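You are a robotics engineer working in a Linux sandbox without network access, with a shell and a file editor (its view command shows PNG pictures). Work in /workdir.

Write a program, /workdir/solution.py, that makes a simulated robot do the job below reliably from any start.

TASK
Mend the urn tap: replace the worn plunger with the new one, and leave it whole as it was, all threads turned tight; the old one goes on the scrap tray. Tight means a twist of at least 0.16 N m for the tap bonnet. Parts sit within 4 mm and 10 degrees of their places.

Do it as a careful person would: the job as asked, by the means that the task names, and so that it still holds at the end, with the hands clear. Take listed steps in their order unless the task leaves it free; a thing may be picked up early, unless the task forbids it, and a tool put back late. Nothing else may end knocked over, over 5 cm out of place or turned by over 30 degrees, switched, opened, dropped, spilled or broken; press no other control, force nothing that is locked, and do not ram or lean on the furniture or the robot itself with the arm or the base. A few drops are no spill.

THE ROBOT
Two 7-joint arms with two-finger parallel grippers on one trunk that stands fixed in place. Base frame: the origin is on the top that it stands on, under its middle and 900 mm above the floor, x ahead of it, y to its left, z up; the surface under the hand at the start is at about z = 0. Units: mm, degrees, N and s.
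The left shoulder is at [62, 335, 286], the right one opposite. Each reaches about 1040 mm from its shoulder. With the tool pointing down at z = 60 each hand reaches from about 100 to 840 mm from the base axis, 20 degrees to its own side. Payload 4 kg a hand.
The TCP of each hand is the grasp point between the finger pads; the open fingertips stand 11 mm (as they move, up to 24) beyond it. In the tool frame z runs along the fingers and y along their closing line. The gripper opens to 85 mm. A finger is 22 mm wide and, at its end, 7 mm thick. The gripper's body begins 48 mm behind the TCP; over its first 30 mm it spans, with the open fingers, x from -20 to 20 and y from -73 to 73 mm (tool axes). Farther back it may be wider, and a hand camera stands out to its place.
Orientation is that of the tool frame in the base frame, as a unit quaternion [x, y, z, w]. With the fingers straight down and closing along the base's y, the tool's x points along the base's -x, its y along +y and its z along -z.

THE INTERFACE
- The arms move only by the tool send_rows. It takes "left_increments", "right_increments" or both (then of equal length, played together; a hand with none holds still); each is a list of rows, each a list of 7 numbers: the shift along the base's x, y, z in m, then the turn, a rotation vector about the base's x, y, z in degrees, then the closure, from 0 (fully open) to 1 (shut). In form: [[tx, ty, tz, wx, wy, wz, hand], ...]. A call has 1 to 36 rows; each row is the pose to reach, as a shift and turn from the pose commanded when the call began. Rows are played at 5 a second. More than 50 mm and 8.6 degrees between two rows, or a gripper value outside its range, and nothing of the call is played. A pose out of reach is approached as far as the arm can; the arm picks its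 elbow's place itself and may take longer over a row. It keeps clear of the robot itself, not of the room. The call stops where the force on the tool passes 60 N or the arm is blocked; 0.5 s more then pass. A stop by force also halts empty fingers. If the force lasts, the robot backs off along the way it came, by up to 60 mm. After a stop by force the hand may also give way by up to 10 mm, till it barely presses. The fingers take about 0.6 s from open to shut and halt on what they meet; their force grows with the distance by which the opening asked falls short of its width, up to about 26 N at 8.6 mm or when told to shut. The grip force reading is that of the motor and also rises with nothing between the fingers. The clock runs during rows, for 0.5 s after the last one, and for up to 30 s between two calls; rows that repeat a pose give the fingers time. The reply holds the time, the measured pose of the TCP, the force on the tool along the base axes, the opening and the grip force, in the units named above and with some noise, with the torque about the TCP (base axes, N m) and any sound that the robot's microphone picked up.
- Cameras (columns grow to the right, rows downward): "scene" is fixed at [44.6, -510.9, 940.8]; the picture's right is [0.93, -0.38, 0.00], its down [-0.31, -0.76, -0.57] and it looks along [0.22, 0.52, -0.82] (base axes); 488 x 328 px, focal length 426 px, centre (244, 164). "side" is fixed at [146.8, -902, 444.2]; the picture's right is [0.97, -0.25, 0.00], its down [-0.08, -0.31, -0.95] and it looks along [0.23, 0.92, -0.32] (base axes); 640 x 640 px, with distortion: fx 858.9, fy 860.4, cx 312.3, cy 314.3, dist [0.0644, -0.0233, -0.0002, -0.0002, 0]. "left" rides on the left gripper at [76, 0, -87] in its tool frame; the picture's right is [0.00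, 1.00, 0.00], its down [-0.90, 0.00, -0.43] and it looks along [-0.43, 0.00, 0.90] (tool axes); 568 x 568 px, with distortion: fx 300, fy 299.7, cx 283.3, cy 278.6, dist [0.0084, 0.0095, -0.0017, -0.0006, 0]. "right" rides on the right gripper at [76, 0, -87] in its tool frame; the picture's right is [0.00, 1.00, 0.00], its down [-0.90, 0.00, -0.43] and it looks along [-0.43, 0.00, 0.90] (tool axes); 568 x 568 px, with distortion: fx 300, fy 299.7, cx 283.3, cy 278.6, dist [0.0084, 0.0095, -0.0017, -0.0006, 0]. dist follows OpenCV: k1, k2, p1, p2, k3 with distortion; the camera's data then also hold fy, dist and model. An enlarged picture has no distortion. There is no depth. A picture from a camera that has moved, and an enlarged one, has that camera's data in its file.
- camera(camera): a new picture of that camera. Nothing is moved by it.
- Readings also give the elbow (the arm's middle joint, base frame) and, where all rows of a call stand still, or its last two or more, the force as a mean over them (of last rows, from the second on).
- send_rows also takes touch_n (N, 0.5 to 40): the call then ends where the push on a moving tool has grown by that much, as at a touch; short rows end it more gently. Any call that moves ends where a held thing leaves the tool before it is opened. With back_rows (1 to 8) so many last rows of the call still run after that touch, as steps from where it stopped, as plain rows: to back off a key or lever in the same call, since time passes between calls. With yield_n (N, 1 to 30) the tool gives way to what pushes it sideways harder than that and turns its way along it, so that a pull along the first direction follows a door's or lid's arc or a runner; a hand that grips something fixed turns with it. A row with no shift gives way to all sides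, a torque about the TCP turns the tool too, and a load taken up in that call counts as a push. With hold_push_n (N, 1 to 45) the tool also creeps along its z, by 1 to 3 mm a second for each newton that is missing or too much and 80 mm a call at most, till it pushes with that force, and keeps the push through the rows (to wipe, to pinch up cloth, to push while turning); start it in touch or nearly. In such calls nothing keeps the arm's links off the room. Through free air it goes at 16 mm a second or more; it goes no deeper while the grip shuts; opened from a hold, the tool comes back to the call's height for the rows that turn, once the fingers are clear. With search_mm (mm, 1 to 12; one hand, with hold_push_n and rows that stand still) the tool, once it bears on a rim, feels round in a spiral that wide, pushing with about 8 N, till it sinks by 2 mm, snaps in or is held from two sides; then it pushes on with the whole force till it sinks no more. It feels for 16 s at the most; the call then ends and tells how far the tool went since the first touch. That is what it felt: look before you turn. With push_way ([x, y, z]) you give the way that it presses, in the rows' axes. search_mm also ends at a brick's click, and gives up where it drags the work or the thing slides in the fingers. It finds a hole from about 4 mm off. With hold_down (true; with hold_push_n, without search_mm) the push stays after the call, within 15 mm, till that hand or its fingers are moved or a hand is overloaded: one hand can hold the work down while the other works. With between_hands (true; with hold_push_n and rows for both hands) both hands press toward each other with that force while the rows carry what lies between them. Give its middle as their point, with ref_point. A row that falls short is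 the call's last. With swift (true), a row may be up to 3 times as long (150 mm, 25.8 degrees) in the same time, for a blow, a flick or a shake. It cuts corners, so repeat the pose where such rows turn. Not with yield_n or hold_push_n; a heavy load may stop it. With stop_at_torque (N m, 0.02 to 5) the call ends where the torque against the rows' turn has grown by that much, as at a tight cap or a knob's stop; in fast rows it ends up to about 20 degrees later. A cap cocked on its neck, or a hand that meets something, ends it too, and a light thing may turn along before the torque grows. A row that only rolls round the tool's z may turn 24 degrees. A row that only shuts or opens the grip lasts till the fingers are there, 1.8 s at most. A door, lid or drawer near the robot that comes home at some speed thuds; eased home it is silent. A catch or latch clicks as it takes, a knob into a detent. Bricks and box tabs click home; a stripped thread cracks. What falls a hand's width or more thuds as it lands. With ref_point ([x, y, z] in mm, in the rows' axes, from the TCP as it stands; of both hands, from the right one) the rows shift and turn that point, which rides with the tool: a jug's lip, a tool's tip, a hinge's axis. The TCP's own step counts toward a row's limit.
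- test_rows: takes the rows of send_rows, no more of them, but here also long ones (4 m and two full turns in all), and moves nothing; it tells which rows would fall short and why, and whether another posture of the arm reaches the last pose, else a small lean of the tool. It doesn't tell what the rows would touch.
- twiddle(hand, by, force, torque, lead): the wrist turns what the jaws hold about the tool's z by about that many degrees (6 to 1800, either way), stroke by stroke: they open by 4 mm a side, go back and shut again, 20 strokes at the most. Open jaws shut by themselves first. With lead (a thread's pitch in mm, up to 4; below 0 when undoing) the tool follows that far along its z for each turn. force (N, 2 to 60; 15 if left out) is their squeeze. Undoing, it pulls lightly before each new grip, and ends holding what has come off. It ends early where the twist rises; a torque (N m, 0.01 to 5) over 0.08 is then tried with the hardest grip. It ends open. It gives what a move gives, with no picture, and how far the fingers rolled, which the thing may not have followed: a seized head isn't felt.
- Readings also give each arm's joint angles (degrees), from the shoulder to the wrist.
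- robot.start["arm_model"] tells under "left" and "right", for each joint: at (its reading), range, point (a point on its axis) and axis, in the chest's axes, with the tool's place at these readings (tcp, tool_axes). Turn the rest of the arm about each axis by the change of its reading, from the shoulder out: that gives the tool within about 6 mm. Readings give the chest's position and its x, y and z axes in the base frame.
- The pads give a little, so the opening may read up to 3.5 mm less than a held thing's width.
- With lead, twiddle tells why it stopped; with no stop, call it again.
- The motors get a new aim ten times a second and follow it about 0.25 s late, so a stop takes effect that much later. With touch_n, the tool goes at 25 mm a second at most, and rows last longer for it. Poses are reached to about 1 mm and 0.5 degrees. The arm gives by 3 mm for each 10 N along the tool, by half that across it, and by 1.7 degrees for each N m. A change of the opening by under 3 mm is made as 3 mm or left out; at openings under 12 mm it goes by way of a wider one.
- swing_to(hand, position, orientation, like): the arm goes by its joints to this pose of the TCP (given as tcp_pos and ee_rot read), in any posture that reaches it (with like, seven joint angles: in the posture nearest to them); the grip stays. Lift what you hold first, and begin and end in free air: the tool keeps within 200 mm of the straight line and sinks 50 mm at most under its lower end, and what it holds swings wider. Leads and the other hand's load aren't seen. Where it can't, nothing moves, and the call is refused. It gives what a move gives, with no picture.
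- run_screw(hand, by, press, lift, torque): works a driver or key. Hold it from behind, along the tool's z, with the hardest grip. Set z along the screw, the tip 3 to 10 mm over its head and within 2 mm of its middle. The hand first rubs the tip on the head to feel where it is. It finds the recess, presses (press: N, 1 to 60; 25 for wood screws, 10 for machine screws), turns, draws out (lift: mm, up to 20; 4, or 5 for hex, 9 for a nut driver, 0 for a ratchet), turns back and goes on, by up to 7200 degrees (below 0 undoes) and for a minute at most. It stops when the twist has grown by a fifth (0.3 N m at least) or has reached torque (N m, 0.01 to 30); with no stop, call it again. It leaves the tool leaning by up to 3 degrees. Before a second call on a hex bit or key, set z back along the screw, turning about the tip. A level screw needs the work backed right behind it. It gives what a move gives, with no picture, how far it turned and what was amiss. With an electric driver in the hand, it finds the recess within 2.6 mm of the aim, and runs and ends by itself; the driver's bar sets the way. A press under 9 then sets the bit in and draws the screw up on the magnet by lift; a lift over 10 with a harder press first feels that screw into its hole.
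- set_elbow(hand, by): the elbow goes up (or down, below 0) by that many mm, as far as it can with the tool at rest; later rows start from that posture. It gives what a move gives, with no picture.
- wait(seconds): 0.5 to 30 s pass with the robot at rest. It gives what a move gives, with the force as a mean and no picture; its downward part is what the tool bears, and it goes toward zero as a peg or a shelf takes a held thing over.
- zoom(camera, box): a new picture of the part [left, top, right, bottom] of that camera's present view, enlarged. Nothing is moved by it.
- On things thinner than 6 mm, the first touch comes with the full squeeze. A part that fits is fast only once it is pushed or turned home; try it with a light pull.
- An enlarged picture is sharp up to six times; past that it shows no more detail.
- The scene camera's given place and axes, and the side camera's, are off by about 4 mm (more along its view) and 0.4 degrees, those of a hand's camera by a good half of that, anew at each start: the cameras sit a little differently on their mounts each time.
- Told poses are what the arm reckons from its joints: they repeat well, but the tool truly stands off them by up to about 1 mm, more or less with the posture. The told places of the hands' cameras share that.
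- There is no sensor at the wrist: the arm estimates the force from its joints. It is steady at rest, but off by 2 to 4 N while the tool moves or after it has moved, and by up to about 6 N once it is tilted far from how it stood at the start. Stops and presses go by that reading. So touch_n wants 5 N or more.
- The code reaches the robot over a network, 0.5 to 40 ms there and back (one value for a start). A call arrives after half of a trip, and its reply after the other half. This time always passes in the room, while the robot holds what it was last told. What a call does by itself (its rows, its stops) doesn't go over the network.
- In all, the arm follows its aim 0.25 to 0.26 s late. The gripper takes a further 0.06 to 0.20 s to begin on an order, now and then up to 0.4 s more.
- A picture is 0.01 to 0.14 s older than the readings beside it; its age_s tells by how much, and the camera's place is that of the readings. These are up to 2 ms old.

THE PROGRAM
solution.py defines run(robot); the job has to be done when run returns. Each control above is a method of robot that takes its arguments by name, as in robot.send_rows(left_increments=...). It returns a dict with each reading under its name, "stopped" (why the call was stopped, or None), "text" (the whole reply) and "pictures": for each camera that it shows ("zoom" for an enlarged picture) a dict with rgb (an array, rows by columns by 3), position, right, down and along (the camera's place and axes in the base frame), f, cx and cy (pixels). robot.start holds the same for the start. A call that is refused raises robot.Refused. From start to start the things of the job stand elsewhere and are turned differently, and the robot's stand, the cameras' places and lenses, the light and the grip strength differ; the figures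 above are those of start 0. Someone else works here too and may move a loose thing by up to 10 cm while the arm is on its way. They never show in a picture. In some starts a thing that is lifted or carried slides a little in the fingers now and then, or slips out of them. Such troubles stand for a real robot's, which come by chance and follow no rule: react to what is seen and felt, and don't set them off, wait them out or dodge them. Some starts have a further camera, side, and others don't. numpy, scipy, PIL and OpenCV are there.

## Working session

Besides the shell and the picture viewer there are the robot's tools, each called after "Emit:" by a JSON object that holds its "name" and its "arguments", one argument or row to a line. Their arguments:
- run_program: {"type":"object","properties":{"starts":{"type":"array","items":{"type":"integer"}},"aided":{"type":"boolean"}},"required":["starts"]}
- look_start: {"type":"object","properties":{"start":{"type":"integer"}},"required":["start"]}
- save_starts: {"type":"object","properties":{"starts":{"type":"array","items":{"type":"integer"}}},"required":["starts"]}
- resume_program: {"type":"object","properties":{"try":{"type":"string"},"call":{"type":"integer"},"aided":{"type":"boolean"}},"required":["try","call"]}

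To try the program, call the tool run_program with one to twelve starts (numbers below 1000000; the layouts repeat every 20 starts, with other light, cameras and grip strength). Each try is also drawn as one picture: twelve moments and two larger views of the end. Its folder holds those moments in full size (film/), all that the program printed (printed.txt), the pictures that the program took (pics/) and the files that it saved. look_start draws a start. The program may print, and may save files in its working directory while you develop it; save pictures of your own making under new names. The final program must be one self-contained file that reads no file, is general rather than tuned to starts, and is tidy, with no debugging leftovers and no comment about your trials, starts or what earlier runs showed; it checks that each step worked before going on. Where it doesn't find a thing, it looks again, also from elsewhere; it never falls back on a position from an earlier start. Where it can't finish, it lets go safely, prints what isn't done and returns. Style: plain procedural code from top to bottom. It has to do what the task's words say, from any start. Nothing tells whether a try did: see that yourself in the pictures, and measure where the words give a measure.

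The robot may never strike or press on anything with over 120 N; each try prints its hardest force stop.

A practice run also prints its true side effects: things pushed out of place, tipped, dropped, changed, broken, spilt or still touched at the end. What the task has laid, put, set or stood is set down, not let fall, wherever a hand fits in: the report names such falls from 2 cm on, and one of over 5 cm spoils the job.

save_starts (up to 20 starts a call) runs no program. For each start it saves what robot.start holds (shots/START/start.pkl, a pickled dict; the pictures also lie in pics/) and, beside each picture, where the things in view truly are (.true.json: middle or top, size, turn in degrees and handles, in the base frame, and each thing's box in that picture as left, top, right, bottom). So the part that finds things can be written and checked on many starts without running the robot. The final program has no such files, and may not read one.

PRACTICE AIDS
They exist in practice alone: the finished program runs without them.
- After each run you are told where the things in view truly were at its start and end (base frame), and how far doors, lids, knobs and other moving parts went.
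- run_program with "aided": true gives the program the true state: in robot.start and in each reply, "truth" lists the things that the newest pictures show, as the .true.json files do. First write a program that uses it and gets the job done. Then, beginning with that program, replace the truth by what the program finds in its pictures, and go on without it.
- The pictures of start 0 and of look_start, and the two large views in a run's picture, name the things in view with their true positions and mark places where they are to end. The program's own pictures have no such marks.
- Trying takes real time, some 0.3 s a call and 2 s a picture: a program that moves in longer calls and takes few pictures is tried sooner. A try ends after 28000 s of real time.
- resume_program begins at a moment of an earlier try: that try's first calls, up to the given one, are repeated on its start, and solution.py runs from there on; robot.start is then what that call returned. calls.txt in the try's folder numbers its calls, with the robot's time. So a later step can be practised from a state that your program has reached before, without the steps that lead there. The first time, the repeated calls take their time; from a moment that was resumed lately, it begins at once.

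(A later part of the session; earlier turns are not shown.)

View /workdir/tmp/scenes.png

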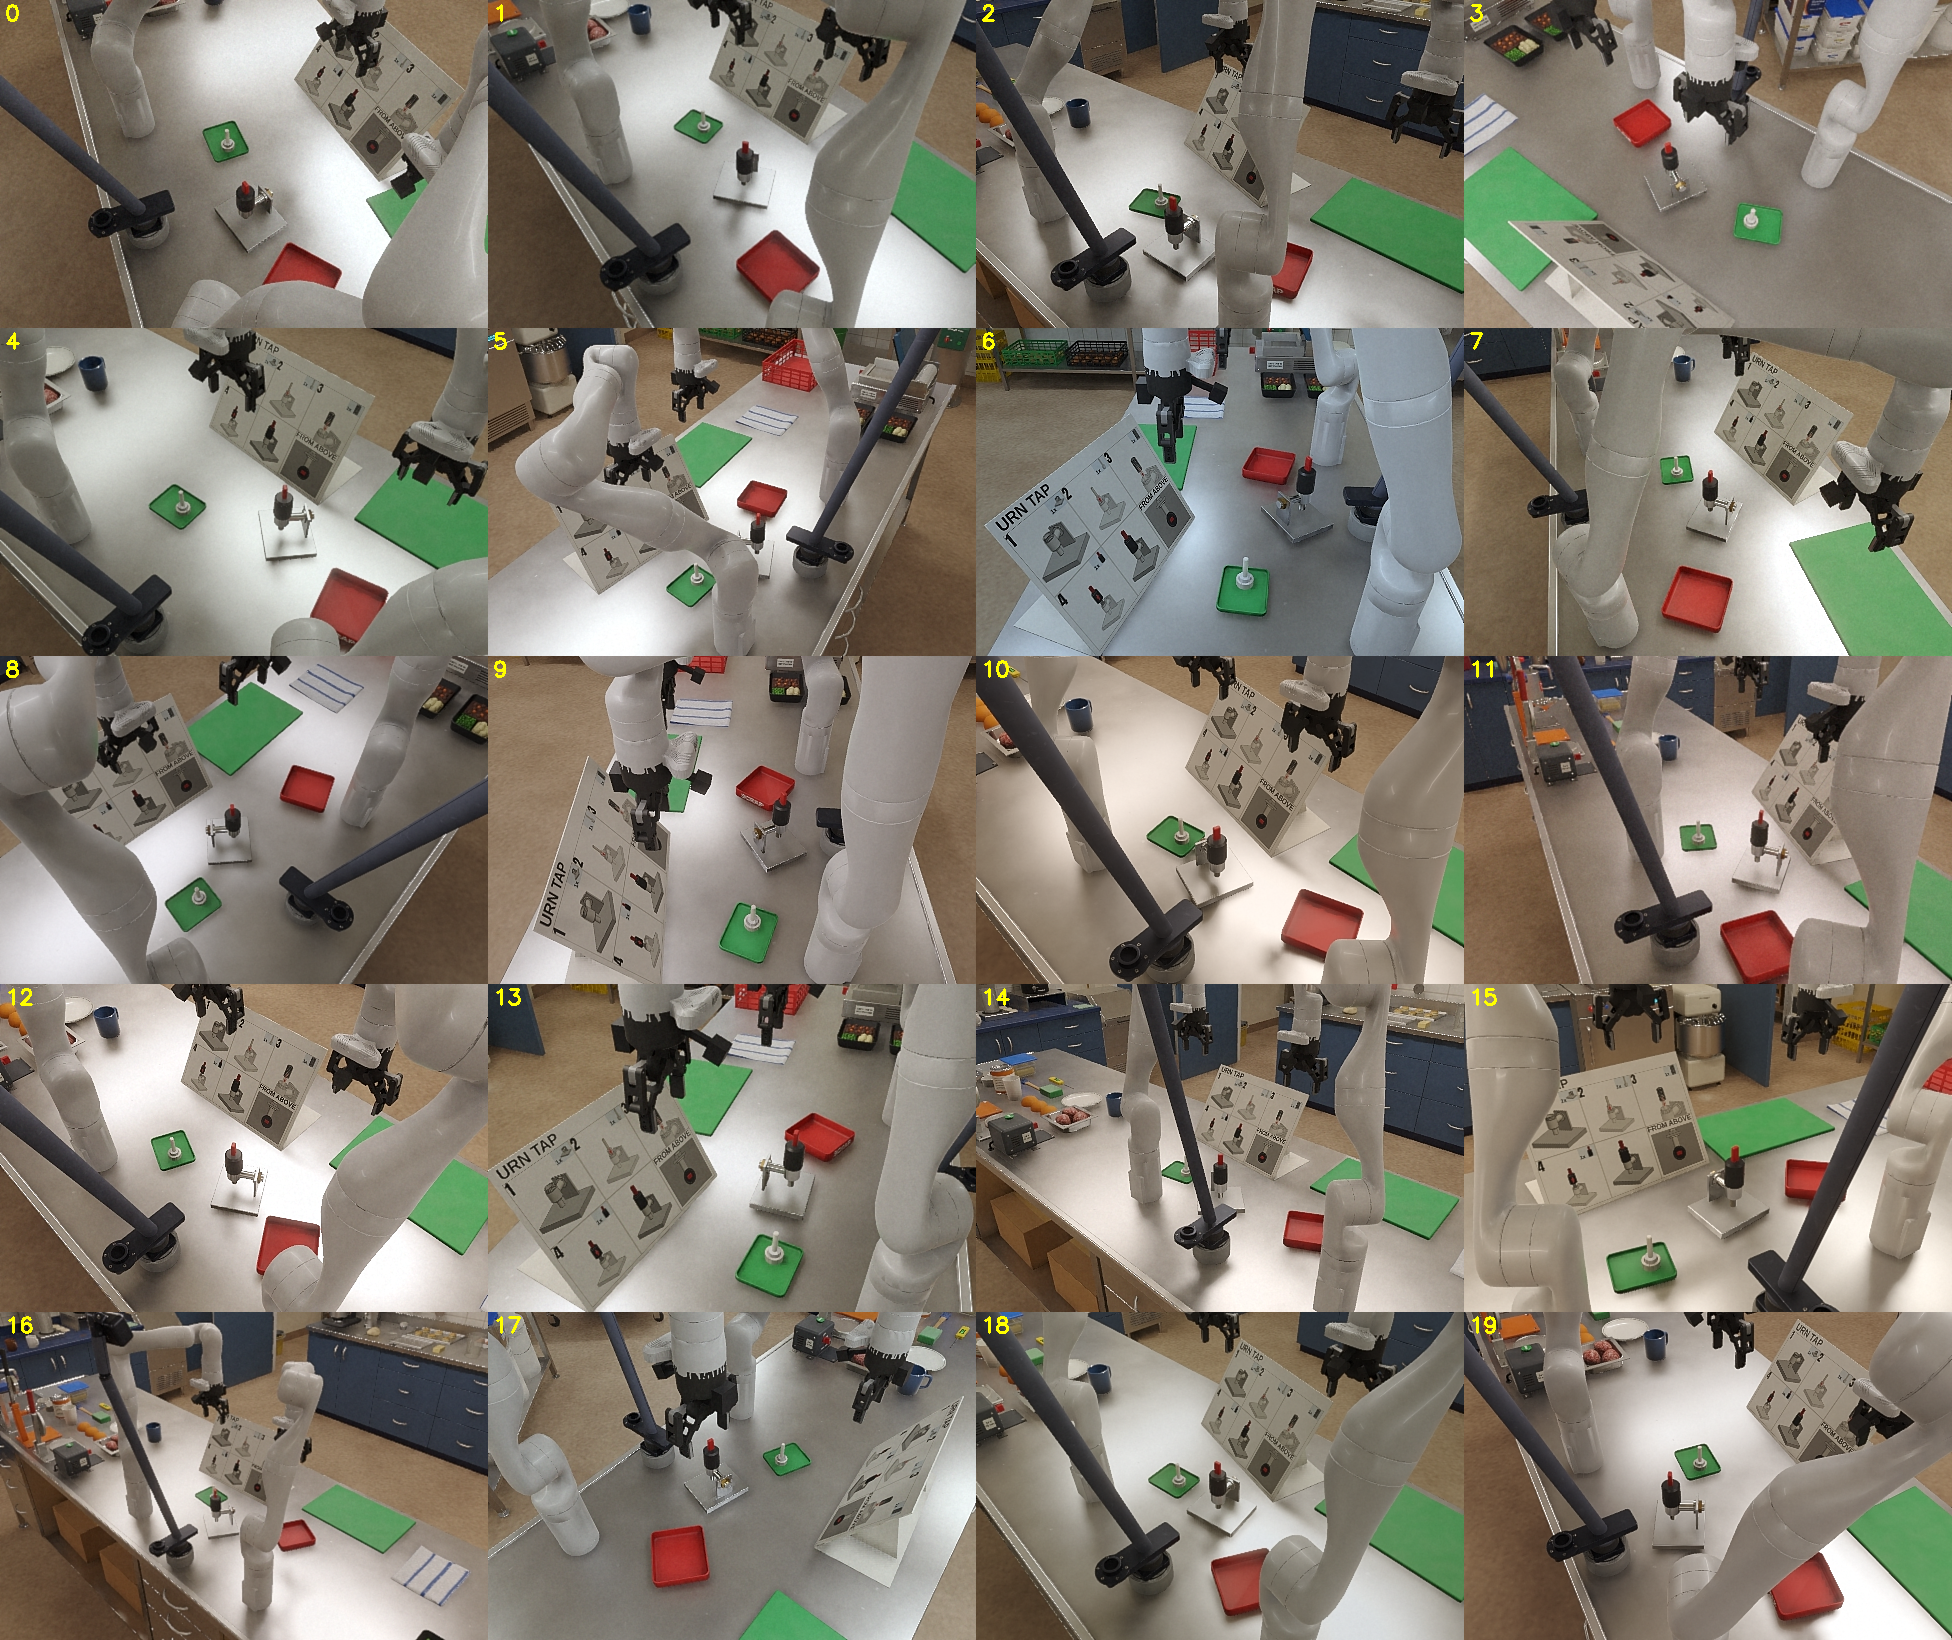

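View /workdir/tmp/sides.png

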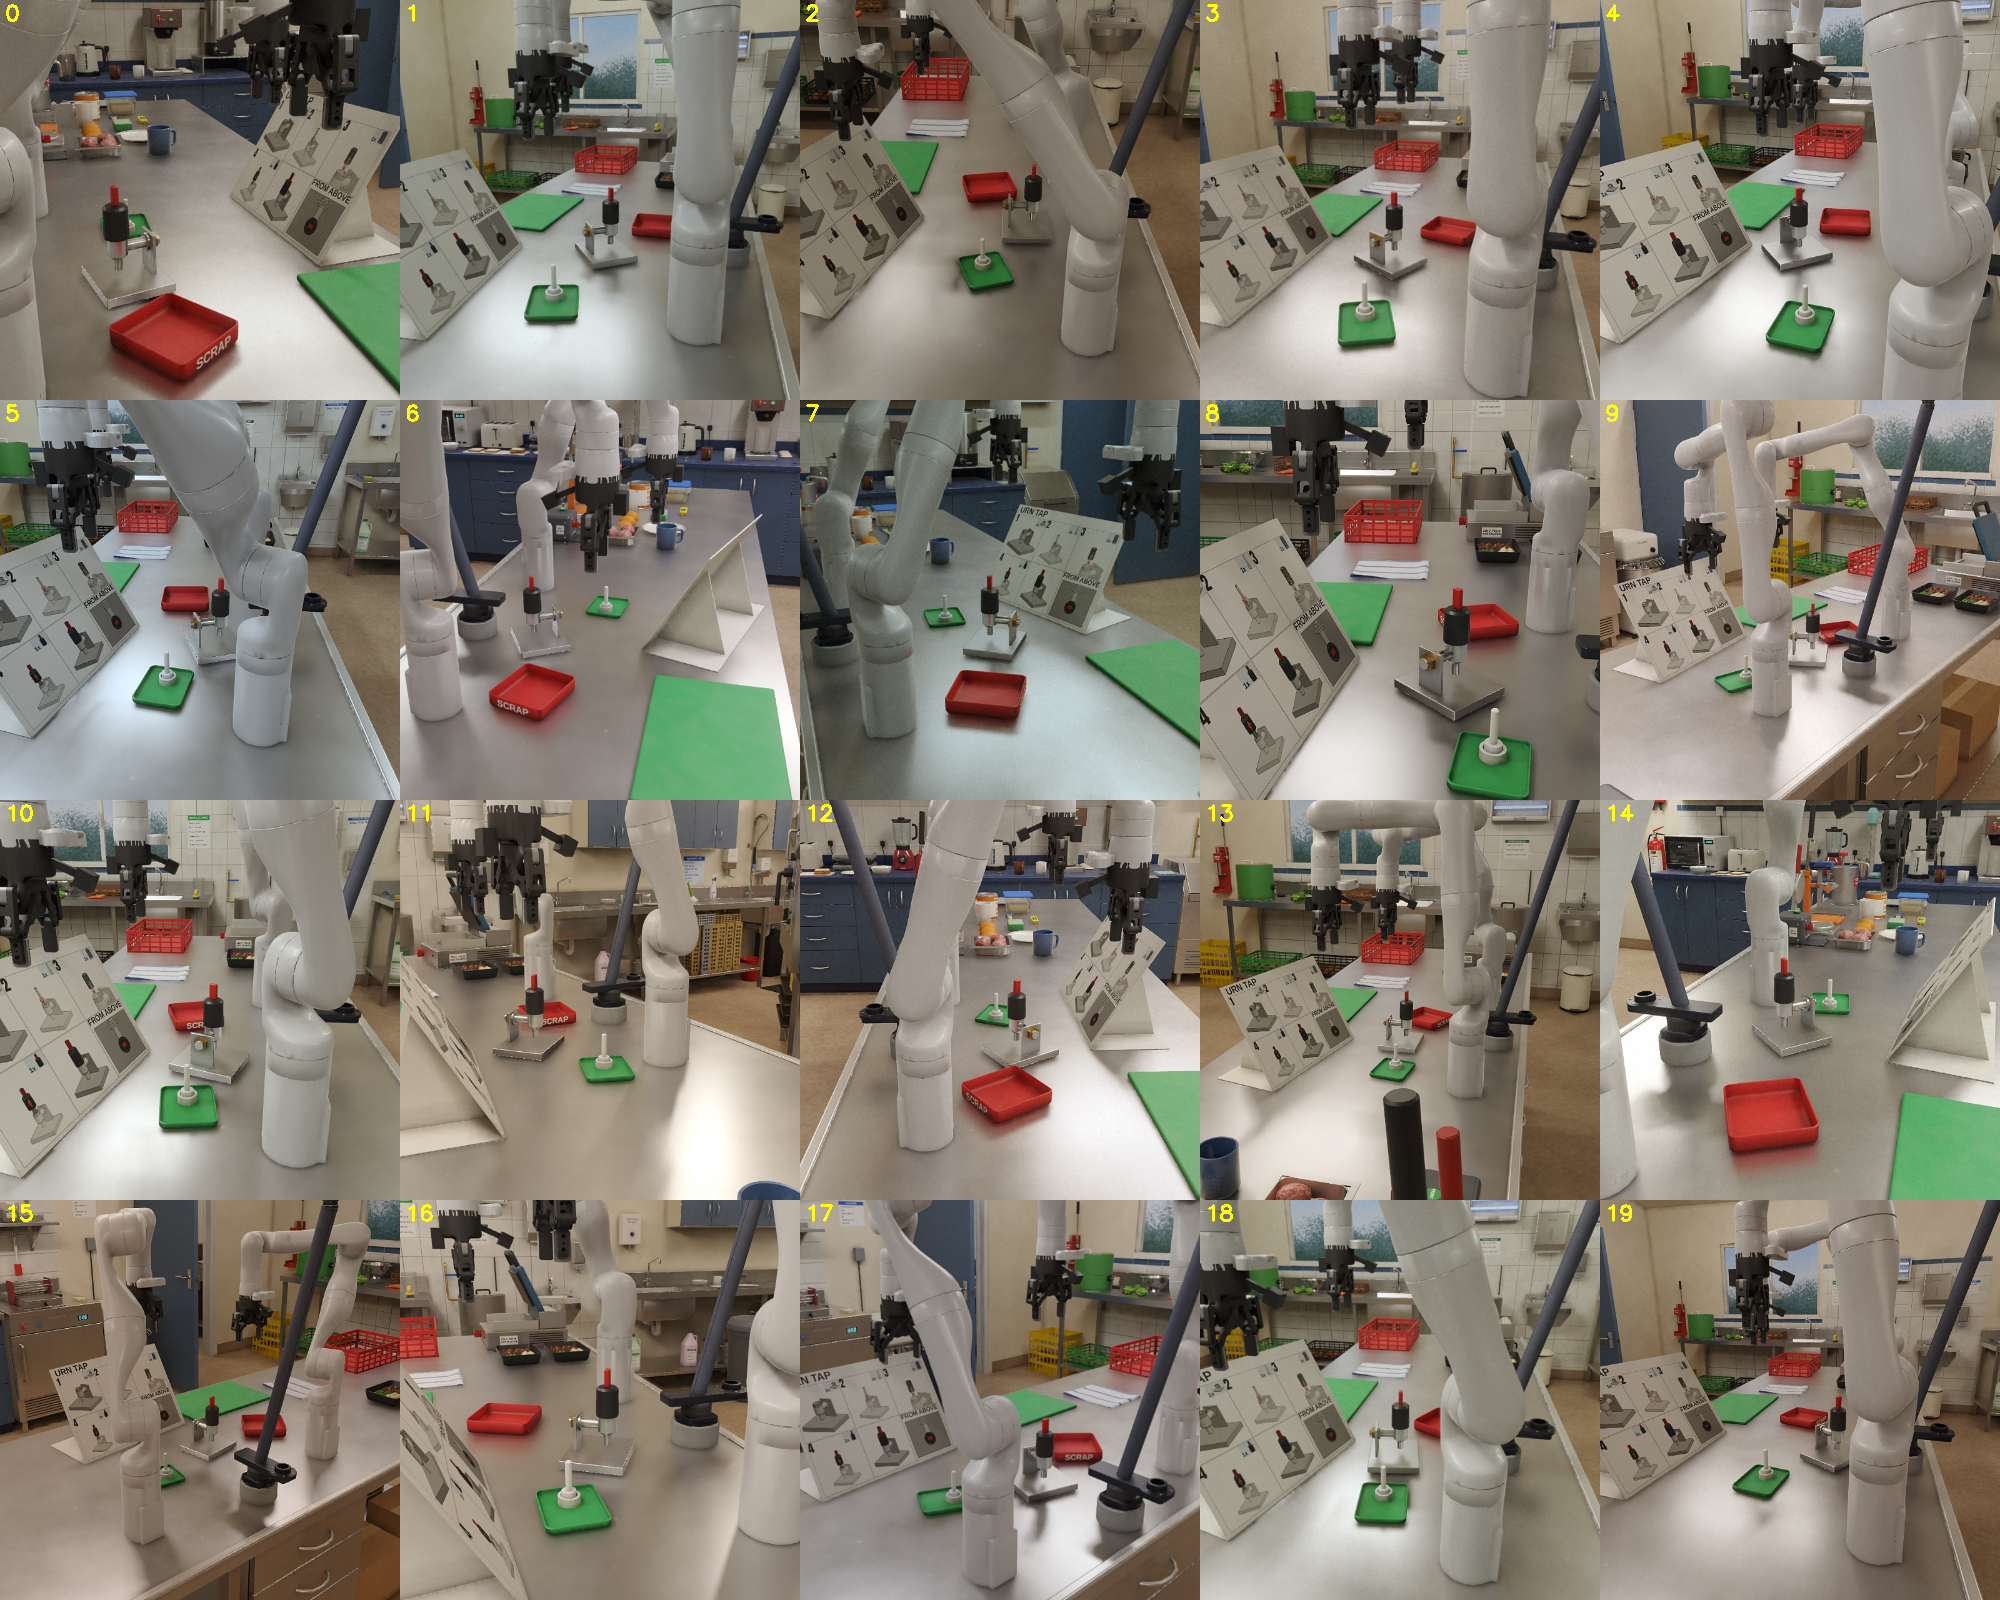

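```bash
cd /workdir; cat > lib.py <<'EOF'
import numpy as np, cv2, math, pickle
from scipy.spatial.transform import Rotation as Rot

S = {}
def note(r):
    S['r'] = r
    return r
def pose(hand):
    r = S['r']
    return np.array(r[hand+'_tcp_pos'], float), Rot.from_quat(r[hand+'_ee_rot'])
def down(yaw=0.0, pitch=0.0):
    return Rot.from_euler('z', yaw, degrees=True) * Rot.from_euler('y', pitch, degrees=True) * Rot.from_quat([0, 1, 0, 0])
def show(tag, r, hand=None):
    keys = ['tcp_pos','ee_rot','contact_force','moment','finger_gap','gripper_force','joint angles']
    print('--', tag, 't=%.1f' % r['time'], 'stopped=', r['stopped'])
    for h in ([hand] if hand else ['left','right']):
        print('   ', h, [r[h+'_'+k] for k in keys])
    extra = [l for l in r['text'].split('\n') if not l.startswith(('left_','right_','chest','time'))]
    if extra: print('    text:', extra)
def begin(robot):
    S['robot'] = robot
    note(robot.start)
    for h in ('left','right'):
        S[h] = list(pose(h)) + [0.0]
def go(hand, p=None, R=None, grip=None, step=40, turn=8, extra=0, **kw):
    robot = S['robot']
    p0, R0, g0 = S[hand]
    p = p0 if p is None else np.array(p, float)
    R = R0 if R is None else R
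    g = g0 if grip is None else grip
    w = (R * R0.inv()).as_rotvec(degrees=True)
    n = max(1, math.ceil(np.linalg.norm(p-p0)/step), math.ceil(np.linalg.norm(w)/turn))
    done = 0
    while done < n:
        m = min(36-extra, n-done)
        rows = [list((p-p0)/1000*k/n)+list(w*k/n)+[g] for k in range(1, m+1)]
        rows += [rows[-1]]*extra
        r = note(robot.send_rows(**{hand+'_increments': [[float(x) for x in q] for q in rows]}, **kw))
        done += m
        if r['stopped']:
            S[hand] = list(pose(hand)) + [g]
            return r
    S[hand] = [p, R, g]
    return r
def project(pic, P):
    P = np.atleast_2d(np.array(P, float)) - pic['position']
    z = P @ pic['along']; x = P @ pic['right']/z; y = P @ pic['down']/z
    if 'dist' in pic:
        k1,k2,p1,p2,k3 = pic['dist']; r2 = x*x+y*y; s = 1+k1*r2+k2*r2*r2+k3*r2**3
        x, y = x*s+2*p1*x*y+p2*(r2+2*x*x), y*s+p1*(r2+2*y*y)+2*p2*x*y
    return np.stack([pic['cx']+pic['f']*x, pic['cy']+pic.get('fy',pic['f'])*y], 1)
def zoom(cam, pic, P, half):
    u, v = project(pic, P)[0]
    H, W = pic['rgb'].shape[:2]
    u = min(max(u, half), W-half); v = min(max(v, half), H-half)
    r = S['robot'].zoom(camera=cam, box=[int(u-half), int(v-half), int(u+half), int(v+half)])
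    return r['pictures']['zoom']
def truth(r, name):
    t = r['truth']
    if isinstance(t, dict): t = t['things']
    for x in t:
        if x['name'] == name: return x
EOF
cat > body.py <<'EOF'
def run(robot):
    begin(robot)
    print(robot.start['truth'])
    side = robot.start['pictures']['side']
    zoom('side', side, [225,-71,100], 110)
    zoom('side', side, [620,120,133], 150)
    r = go('right', [400,-330,330], down(0,0)); show('r', r); print(r['pictures'].keys(), r.keys())
    r = go('left', [400,120,300], down(0,-20)); show('l', r)
    pic = robot.camera(camera='left')['pictures']['left']
    zoom('left', pic, [620,120,133], 220)
    r = go('left', [400,120,300], down(180,0)); show('l', r)
    pic = robot.camera(camera='left')['pictures']['left']
    r = go('left', [267,158,150], down(180,0)); show('l', r)
    pic = robot.camera(camera='left')['pictures']['left']
    zoom('left', pic, [267,158,40], 70)
    r = go('left', [267,158,260], down(180,0)); show('l', r)
    r = go('left', [225,-71,240], down(180,0)); show('l', r)
    pic = robot.camera(camera='left')['pictures']['left']
    zoom('left', pic, [225,-71,120], 110)
    robot.camera(camera='side'); robot.camera(camera='scene')
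EOF
cat lib.py body.py > solution.py
```

```text
(no output)
```

Emit:
{"name": "run_program", "arguments": {
  "starts": [0],
  "aided": true
}}

```text
start 0: the program ran to its end; ended at 13 s after 17 calls; force stops 0; side effects: none; picture: runs/002_start0/film.png
truly, at the start (base frame, mm): urn tap body middle [239.0, -68.0, 50.0], turned -77.0 degrees; new plunger middle [267.0, 158.0, 40.0], turned -91.0 degrees; tap bonnet middle [225.0, -71.0, 135.0], turned -77.0 degrees; scrap tray middle [281.0, -260.0, 15.0], turned 36.0 degrees; urn tap leaflet middle [662.0, 120.0, 133.0], turned -85.0 degrees; chopping board middle [650.0, -320.0, 7.0], turned 90.0 degrees; spares tray middle [267.0, 178.0, 9.0], turned -91.0 degrees
truly, at the end (base frame, mm): urn tap body middle [239.0, -68.0, 50.0], turned -77.0 degrees; new plunger middle [267.0, 158.0, 40.0], turned -91.0 degrees; tap bonnet middle [225.0, -71.0, 135.0], turned -77.0 degrees; scrap tray middle [281.0, -260.0, 15.0], turned 36.0 degrees; spares tray middle [267.0, 178.0, 9.0], turned -91.0 degrees; chopping board middle [650.0, -320.0, 7.0], turned 90.0 degrees
'time', 'left_tcp_pos', 'left_ee_rot', 'left_contact_force', 'left_moment', 'left_finger_gap', 'left_gripper_force', 'left_joint angles', 'left_elbow', 'right_tcp_pos', 'right_ee_rot', 'right_contact_force', 'right_moment', 'right_finger_gap', 'right_gripper_force', 'right_joint angles', 'right_elbow', "right joints allow a turn about the tool's z of", 'chest position', 'chest axes', 'truth', 'pictures'])
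-- l t=2.4 stopped= None
    left [[400.1, 120.0, 300.2], [-0.001, 0.984, -0.002, 0.177], [-0.4, 0.5, 0.1], [-0.18, -0.23, 0.35], 85.2, 0.0, [19.7, 3.7, -23.3, 108.2, 18.5, 54.3, 128.1]]
    right [[399.8, -330.0, 329.2], [0.0, 1.0, 0.002, 0.0], [1.7, 1.3, 0.6], [-0.22, 0.29, 0.06], 85.2, 0.1, [-62.1, 28.1, -92.3, 96.2, 28.0, 85.5, 147.2]]
    text: ["left joints allow a turn about the tool's z of: [50.0, -300.0]"]
-- l t=7.6 stopped= None
    left [[400.5, 119.9, 300.1], [1.0, 0.003, -0.002, 0.002], [-0.6, 1.1, -0.7], [-0.17, -0.07, 0.29], 85.2, 0.1, [30.0, 13.5, -1.6, 92.2, 0.1, 74.3, -31.9]]
    right [[399.8, -330.0, 329.3], [0.0, 1.0, 0.001, 0.001], [1.6, 1.4, 0.6], [-0.23, 0.28, 0.07], 85.2, 0.1, [-62.2, 28.0, -92.3, 96.3, 28.0, 85.4, 147.2]]
    text: ["left joints allow a turn about the tool's z of: [270.0, -150.0]"]
-- l t=9.5 stopped= None
    left [[267.2, 157.9, 150.1], [1.0, 0.001, -0.001, 0.001], [-0.2, 1.6, 1.0], [-0.23, -0.07, 0.34], 85.2, 0.0, [34.7, 9.5, -5.2, 130.7, 1.1, 39.9, -40.7]]
    right [[399.8, -330.0, 329.3], [0.0, 1.0, 0.001, 0.001], [1.6, 1.3, 0.6], [-0.23, 0.27, 0.07], 85.2, 0.2, [-62.2, 28.0, -92.3, 96.3, 28.0, 85.4, 147.2]]
    text: ["left joints allow a turn about the tool's z of: [310.0, -140.0]"]
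-- l t=10.6 stopped= None
    left [[266.9, 157.9, 260.2], [1.0, 0.001, 0.0, 0.002], [-2.3, 2.6, -0.2], [-0.43, -0.36, 0.25], 85.2, 0.1, [33.5, -1.9, -5.5, 117.6, -0.4, 64.1, -39.0]]
    right [[399.8, -330.0, 329.3], [0.0, 1.0, 0.001, 0.001], [1.6, 1.4, 0.6], [-0.24, 0.28, 0.07], 85.2, 0.1, [-62.2, 28.0, -92.3, 96.2, 28.0, 85.4, 147.2]]
    text: ["left joints allow a turn about the tool's z of: [210.0, -130.0]"]
-- l t=13.1 stopped= None
    left [[225.5, -70.5, 240.9], [1.0, 0.001, -0.002, 0.001], [-1.5, 0.7, -1.5], [0.08, -0.28, 0.09], 85.2, 0.1, [57.3, 21.3, -13.8, 93.5, 5.3, 65.8, -72.5]]
    right [[399.8, -330.0, 329.3], [0.0, 1.0, 0.001, 0.001], [1.5, 1.4, 0.7], [-0.24, 0.26, 0.06], 85.2, 0.1, [-62.2, 28.0, -92.3, 96.3, 28.0, 85.4, 147.2]]
    text: ["left joints allow a turn about the tool's z of: [300.0, -150.0]"]
```

```bash
cd /workdir; ls runs/002_start0 runs/002_start0/*/; cat runs/002_start0/calls.txt; head -c 3000 runs/002_start0/printed.txt
```

```text
runs/002_start0:
calls.txt
film
film.png
pics
printed.txt
solution.py

runs/002_start0/film/:
00_0s.png
01_0s.png
02_8s.png
03_8s.png
04_8s.png
05_13s.png
06_13s.png
07_13s.png
08_13s.png
09_13s.png
10_13s.png
11_13s.png

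runs/002_start0/pics/:
000_left.json
000_left.png
000_right.json
000_right.png
000_scene.json
000_scene.png
000_side.json
000_side.png
001_zoom.json
001_zoom.png
002_zoom.json
002_zoom.png
005_left.json
005_left.png
006_zoom.json
006_zoom.png
009_left.json
009_left.png
011_left.json
011_left.png
012_zoom.json
012_zoom.png
016_left.json
016_left.png
017_zoom.json
017_zoom.png
018_side.json
018_side.png
019_scene.json
019_scene.png
1 0.1 s zoom
2 0.1 s zoom
3 1.0 s send_rows
4 2.4 s send_rows
5 2.4 s camera
6 2.4 s zoom
7 7.6 s send_rows
8 7.6 s camera
9 9.5 s send_rows
10 9.5 s camera
11 9.5 s zoom
12 10.6 s send_rows
13 13.1 s send_rows
14 13.1 s camera
15 13.1 s zoom
16 13.2 s camera
17 13.2 s camera
[{'name': 'urn tap body', 'centre': [239.0, -68.0, 50.0], 'size': [140.0, 120.0, 100.0], 'yaw': -77.0, 'tilt': 0, 'foot_top_z': [0.0, 100.0]}, {'name': 'new plunger', 'centre': [267.0, 158.0, 40.0], 'size': [23.0, 23.0, 72.0], 'yaw': -91.0, 'tilt': 0, 'foot_top_z': [4.0, 76.0]}, {'name': 'tap bonnet', 'centre': [225.0, -71.0, 135.0], 'size': [42.0, 42.0, 90.0], 'yaw': -77.0, 'tilt': 0, 'foot_top_z': [90.0, 180.0]}, {'name': 'scrap tray', 'centre': [281.0, -260.0, 15.0], 'size': [130.0, 140.0, 30.0], 'yaw': 36.0, 'tilt': 0, 'foot_top_z': [0.0, 30.0]}, {'name': 'urn tap leaflet', 'centre': [662.0, 120.0, 133.0], 'size': [420.0, 193.0, 265.0], 'yaw': -85.0, 'tilt': 0, 'foot_top_z': [0.0, 265.0]}, {'name': 'chopping board', 'centre': [650.0, -320.0, 7.0], 'size': [380.0, 250.0, 13.0], 'yaw': 90.0, 'tilt': 0, 'foot_top_z': [0.0, 13.0]}, {'name': 'spares tray', 'centre': [267.0, 178.0, 9.0], 'size': [120.0, 100.0, 18.0], 'yaw': -91.0, 'tilt': 0, 'foot_top_z': [0.0, 18.0]}]
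-- r t=1.0 stopped= None
    left [[537.8, 77.0, 289.1], [0.0, 1.0, 0.0, 0.0], [-0.1, 0.0, 0.1], [-0.01, 0.0, -0.01], 85.2, 0.0, [17.3, 34.7, -20.6, 63.7, 11.6, 83.5, 144.2]]
    right [[399.5, -329.9, 329.4], [-0.001, 1.0, 0.001, 0.003], [1.8, 1.4, 0.4], [-0.21, 0.33, 0.07], 85.2, 0.1, [-62.5, 27.9, -92.6, 96.5, 28.0, 85.2, 147.3]]
    text: ["right joints allow a turn about the tool's z of: [350.0, -60.0]"]
dict_keys([]) dict_keys(['stopped', 'text', 'time', 'left_tcp_pos', 'left_ee_rot', 'left_contact_force', 'left_moment', 'left_finger_gap', 'left_gripper_force', 'left_joint angles', 'left_elbow', 'right_tcp_pos', 'right_ee_rot', 'right_contact_force', 'right_moment', 'right_finger_gap', 'right_gripper_force', 'right_joint angles', 'right_elbow', "right joints allow a turn about the tool's z of", 'chest position', 'chest axes', 'truth', 'pictures'])
-- l t=2.4 stopped= None
    left [[400.1, 120.0, 300.2], [-0.001, 0.984, -0.002, 0.177], [-0.4, 0.5, 0.1], [-0.18, -0.23, 0.35], 85.2, 0.0, [19.7, 3.7, -23.3, 108.2, 18.5, 54.3, 128.1]]
    right [[399.8, -330.0, 329.2], [0.0, 1.0, 0.002, 0.0], [1.7, 1.3, 0.6], [-0.22, 0.29, 0.06], 85.2, 0.1, [-62.1, 28.1, -92.3, 96.2, 28.0, 85.5, 147.2]]
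    text: ["left joints allow a turn about the tool's z of: [50.0, -300.0]"]
-- l t=7.6 stopped= None
    left [[400.5, 119.9, 300.1], [1.0, 0.003, -0.002, 0.002], [-0.6, 1.1, -0.7], [-0.17, -0.07, 0.29], 85.2, 0.1, [30.0, 13.5, -1.6, 92.2, 0.1, 74.3, -31.9]]
    right [[399.8, -330.0, 329.3], [0.0, 1.0, 0.001, 0.001], [1.6, 1.4, 0.6], [-0.23, 0.28, 0.07], 85.2, 0.1, [-62.2, 28.0, -92.3, 96.3, 28.0, 85.4, 147.2]]
    text: ["left joints allow a turn about the tool's z of: [270.0, -150.0]"]
-- l t=9.5 stopped= None
    left [[267.2, 157.9, 150.1], [1.0, 0.001, -0.001, 0.001], [-0.2, 1.6, 1.0], [-0.23, -0.07, 0.34], 85.2, 0.0, [34.7, 9.5, -5.2, 130.7, 1.1, 39.9, -40.7]]
    right [[399.8, -330.0, 329.3], [0.0, 1.0, 0.001, 0.001], [1.6, 1.3, 0.6], [-0.23, 0.27, 0.07], 85.2, 0.2, [-62.2, 28.0, -92.3, 96
```

View /workdir/runs/002_start0/film.png

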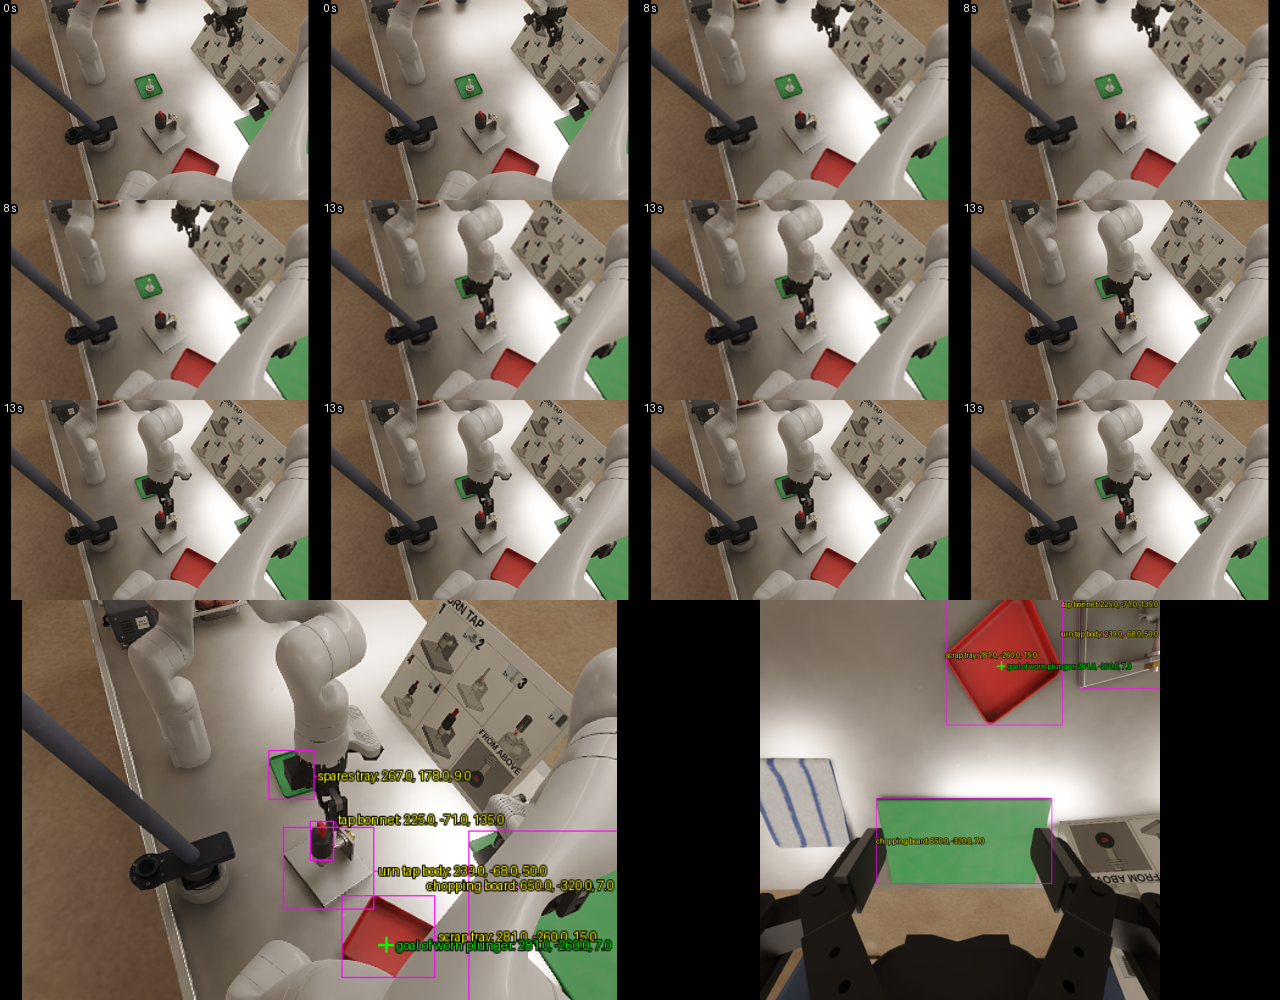

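View /workdir/runs/002_start0/pics/001_zoom.png

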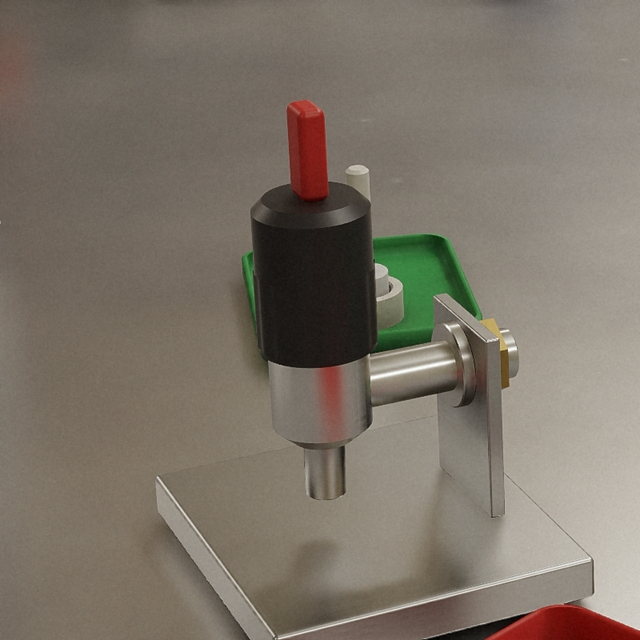

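View /workdir/runs/002_start0/pics/006_zoom.png

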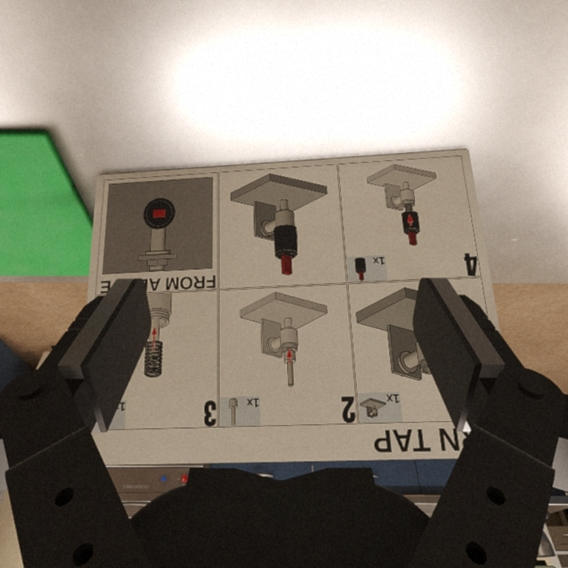

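```bash
cd /workdir; cat > mont.py <<'EOF'
import sys,cv2,numpy as np
out=sys.argv[1]; cols=int(sys.argv[2]); size=int(sys.argv[3]); fs=sys.argv[4:]
ims=[]
for f in fs:
    im=cv2.imread(f); h,w=im.shape[:2]; s=size/max(h,w)
    im=cv2.resize(im,(int(w*s),int(h*s)),interpolation=cv2.INTER_AREA if s<1 else cv2.INTER_CUBIC)
    c=np.zeros((size,size,3),np.uint8); c[:im.shape[0],:im.shape[1]]=im
    p=f.split('/'); lab=(p[1][-11:]+' ' if p[0]=='runs' else '')+p[-1][:-4]
    cv2.putText(c,lab,(4,14),0,.45,(0,255,255),1); ims.append(c)
while len(ims)%cols: ims.append(np.zeros_like(ims[0]))
cv2.imwrite(out,np.vstack([np.hstack(ims[i:i+cols]) for i in range(0,len(ims),cols)]))
EOF
P=runs/002_start0/pics; python3 mont.py tmp/m.png 3 568 $P/009_left.png $P/011_left.png $P/012_zoom.png $P/016_left.png $P/017_zoom.png $P/018_side.png; cat $P/017_zoom.json; python3 -c "
import cv2;print(cv2.imread('$P/017_zoom.png').shape,cv2.imread('$P/006_zoom.png').shape)"
```

```text
{"position": [300.6, -70.2, 327.8], "right": [0.0011, -1.0, 0.0022], "down": [-0.9013, -0.0, 0.4332], "along": [-0.4332, -0.0025, -0.9013], "f": 775.6, "cx": 284.5, "cy": 362.2, "age_s": 0.044}(568, 568, 3) (568, 568, 3)
```

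View /workdir/tmp/m.png

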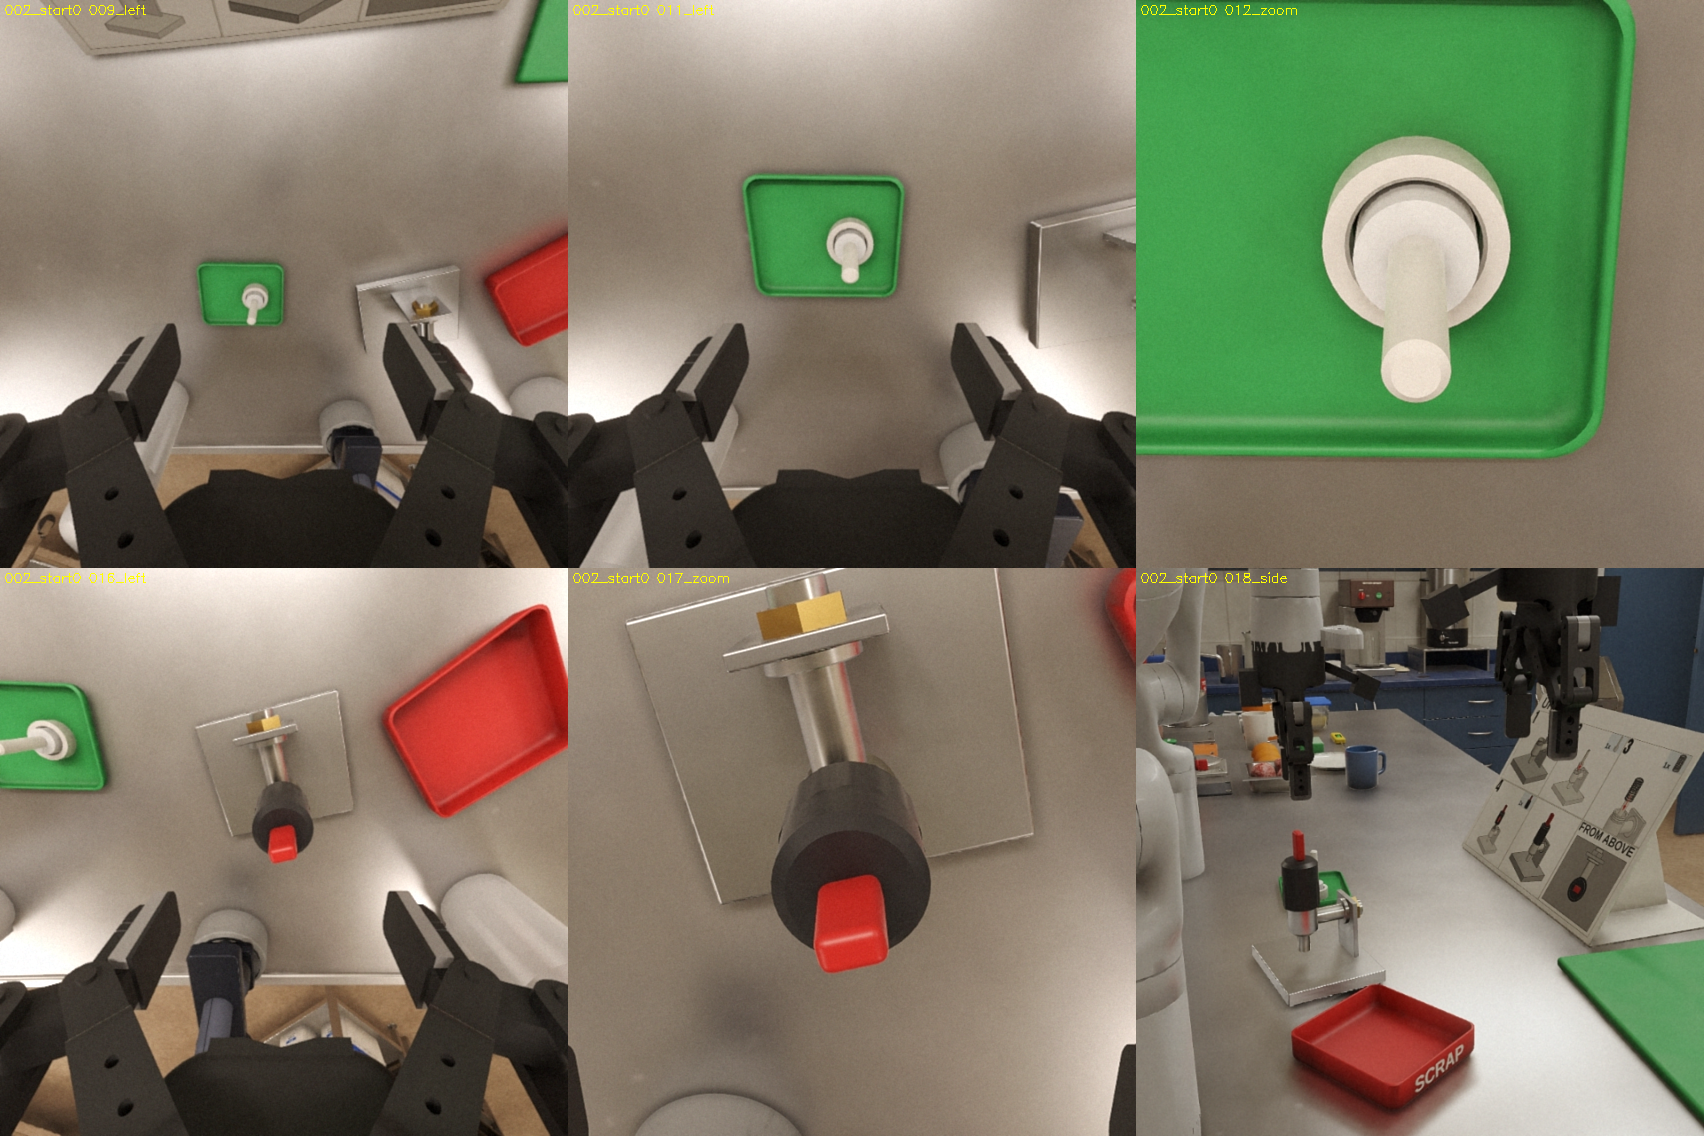

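```bash
cd /workdir; cat > body.py <<'EOF'
def tw(hand, **kw):
    r = note(S['robot'].twiddle(hand=hand, **kw))
    S[hand] = list(pose(hand)) + [1-r[hand+'_finger_gap']/85.2]
    show('twiddle %s' % kw, r, hand)
    return r
def sidez(P=(225,-71,130), half=70):
    r = S['robot'].zoom(camera='side', box=[int(x) for x in np.r_[project(S['side'],P)[0]-half, project(S['side'],P)[0]+half]])
    print('   truth', [t for t in r['truth'] if t['name'] not in ('urn tap leaflet','chopping board','scrap tray','spares tray')])
def run(robot):
    begin(robot)
    S['side'] = robot.start['pictures']['side']
    r = go('right', [400,-330,330], down(0,0))
    r = go('left', [400,120,300], down(170,0))
    r = go('left', [225,-71,240], down(170,0), grip=0.25); show('l', r, 'left')
    r = go('left', [225,-71,140], step=20, extra=2); show('l', r, 'left')
    sidez()
    r = go('left', grip=0.6, extra=3); show('l', r, 'left')
    sidez()
    for i in range(2):
        tw('left', by=-180, force=30, lead=-2)
        sidez()
EOF
cat lib.py body.py > solution.py
```

```text
(no output)
```

Emit:
{"name": "run_program", "arguments": {
  "starts": [0],
  "aided": true
}}

```text
start 0: the program ran to its end; ended at 70 s after 11 calls; force stops 0; side effects: none; picture: runs/003_start0/film.png
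truly, at the start (base frame, mm): urn tap body middle [239.0, -68.0, 50.0], turned -77.0 degrees; new plunger middle [267.0, 158.0, 40.0], turned -91.0 degrees; tap bonnet middle [225.0, -71.0, 135.0], turned -77.0 degrees; scrap tray middle [281.0, -260.0, 15.0], turned 36.0 degrees; urn tap leaflet middle [662.0, 120.0, 133.0], turned -85.0 degrees; chopping board middle [650.0, -320.0, 7.0], turned 90.0 degrees; spares tray middle [267.0, 178.0, 9.0], turned -91.0 degrees
truly, at the end (base frame, mm): urn tap body middle [239.0, -68.0, 50.0], turned -77.0 degrees; new plunger middle [267.0, 158.0, 40.0], turned -91.0 degrees; tap bonnet middle [225.0, -71.0, 138.0], turned -77.0 degrees; scrap tray middle [281.0, -260.0, 15.0], turned 36.0 degrees; spares tray middle [267.0, 178.0, 9.0], turned -91.0 degrees; chopping board middle [650.0, -320.0, 7.0], turned 90.0 degrees
ntre': [239.0, -68.0, 50.0], 'size': [140.0, 120.0, 100.0], 'yaw': -77.0, 'tilt': 0, 'foot_top_z': [0.0, 100.0]}, {'name': 'new plunger', 'centre': [267.0, 158.0, 40.0], 'size': [23.0, 23.0, 72.0], 'yaw': -91.0, 'tilt': 0, 'foot_top_z': [4.0, 76.0]}, {'name': 'tap bonnet', 'centre': [225.0, -71.0, 135.0], 'size': [42.0, 42.0, 90.0], 'yaw': -77.0, 'tilt': 0, 'foot_top_z': [90.0, 180.0]}]
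-- l t=12.9 stopped= None
    left [[225.7, -71.3, 139.9], [0.996, -0.086, 0.002, 0.0], [-2.7, 0.4, 0.3], [0.14, -0.42, 0.21], 41.6, 20.2, [67.4, 28.0, -0.2, 103.4, 0.3, 48.4, -57.8]]
    text: ["left joints allow a turn about the tool's z of: [290.0, -160.0]"]
   truth [{'name': 'urn tap body', 'centre': [239.0, -68.0, 50.0], 'size': [140.0, 120.0, 100.0], 'yaw': -77.0, 'tilt': 0, 'foot_top_z': [0.0, 100.0]}, {'name': 'new plunger', 'centre': [267.0, 158.0, 40.0], 'size': [23.0, 23.0, 72.0], 'yaw': -91.0, 'tilt': 0, 'foot_top_z': [4.0, 76.0]}, {'name': 'tap bonnet', 'centre': [225.0, -71.0, 135.0], 'size': [42.0, 42.0, 90.0], 'yaw': -77.0, 'tilt': 0, 'foot_top_z': [90.0, 180.0]}]
-- twiddle {'by': -180, 'force': 30, 'lead': -2} t=45.0 stopped= None
    left [[224.5, -71.2, 141.3], [0.996, -0.094, 0.003, -0.001], [-2.3, 0.2, -1.4], [-0.03, -0.49, 0.2], 62.0, 0.1, [67.1, 27.9, -0.9, 103.3, 0.9, 48.7, -57.7]]
    text: ['fingers rolled: -180.0', 'strokes: 4']
   truth [{'name': 'urn tap body', 'centre': [239.0, -68.0, 50.0], 'size': [140.0, 120.0, 100.0], 'yaw': -77.0, 'tilt': 0, 'foot_top_z': [0.0, 100.0]}, {'name': 'new plunger', 'centre': [267.0, 158.0, 40.0], 'size': [23.0, 23.0, 72.0], 'yaw': -91.0, 'tilt': 0, 'foot_top_z': [4.0, 76.0]}, {'name': 'tap bonnet', 'centre': [225.0, -71.0, 137.0], 'size': [42.0, 42.0, 90.0], 'yaw': 103.0, 'tilt': 0, 'foot_top_z': [92.0, 182.0]}]
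-- twiddle {'by': -180, 'force': 30, 'lead': -2} t=69.6 stopped= None
    left [[224.2, -71.2, 142.7], [0.996, -0.094, 0.003, -0.003], [-2.1, 0.8, -0.5], [-0.3, -0.39, 0.23], 62.0, 0.1, [66.6, 28.0, -1.8, 102.9, 1.7, 49.4, -58.6]]
    text: ['fingers rolled: -180.0', 'strokes: 3']
   truth [{'name': 'urn tap body', 'centre': [239.0, -68.0, 50.0], 'size': [140.0, 120.0, 100.0], 'yaw': -77.0, 'tilt': 0, 'foot_top_z': [0.0, 100.0]}, {'name': 'new plunger', 'centre': [267.0, 158.0, 40.0], 'size': [23.0, 23.0, 72.0], 'yaw': -91.0, 'tilt': 0, 'foot_top_z': [4.0, 76.0]}, {'name': 'tap bonnet', 'centre': [225.0, -71.0, 138.0], 'size': [42.0, 42.0, 90.0], 'yaw': -77.0, 'tilt': 0, 'foot_top_z': [93.0, 183.0]}]
```

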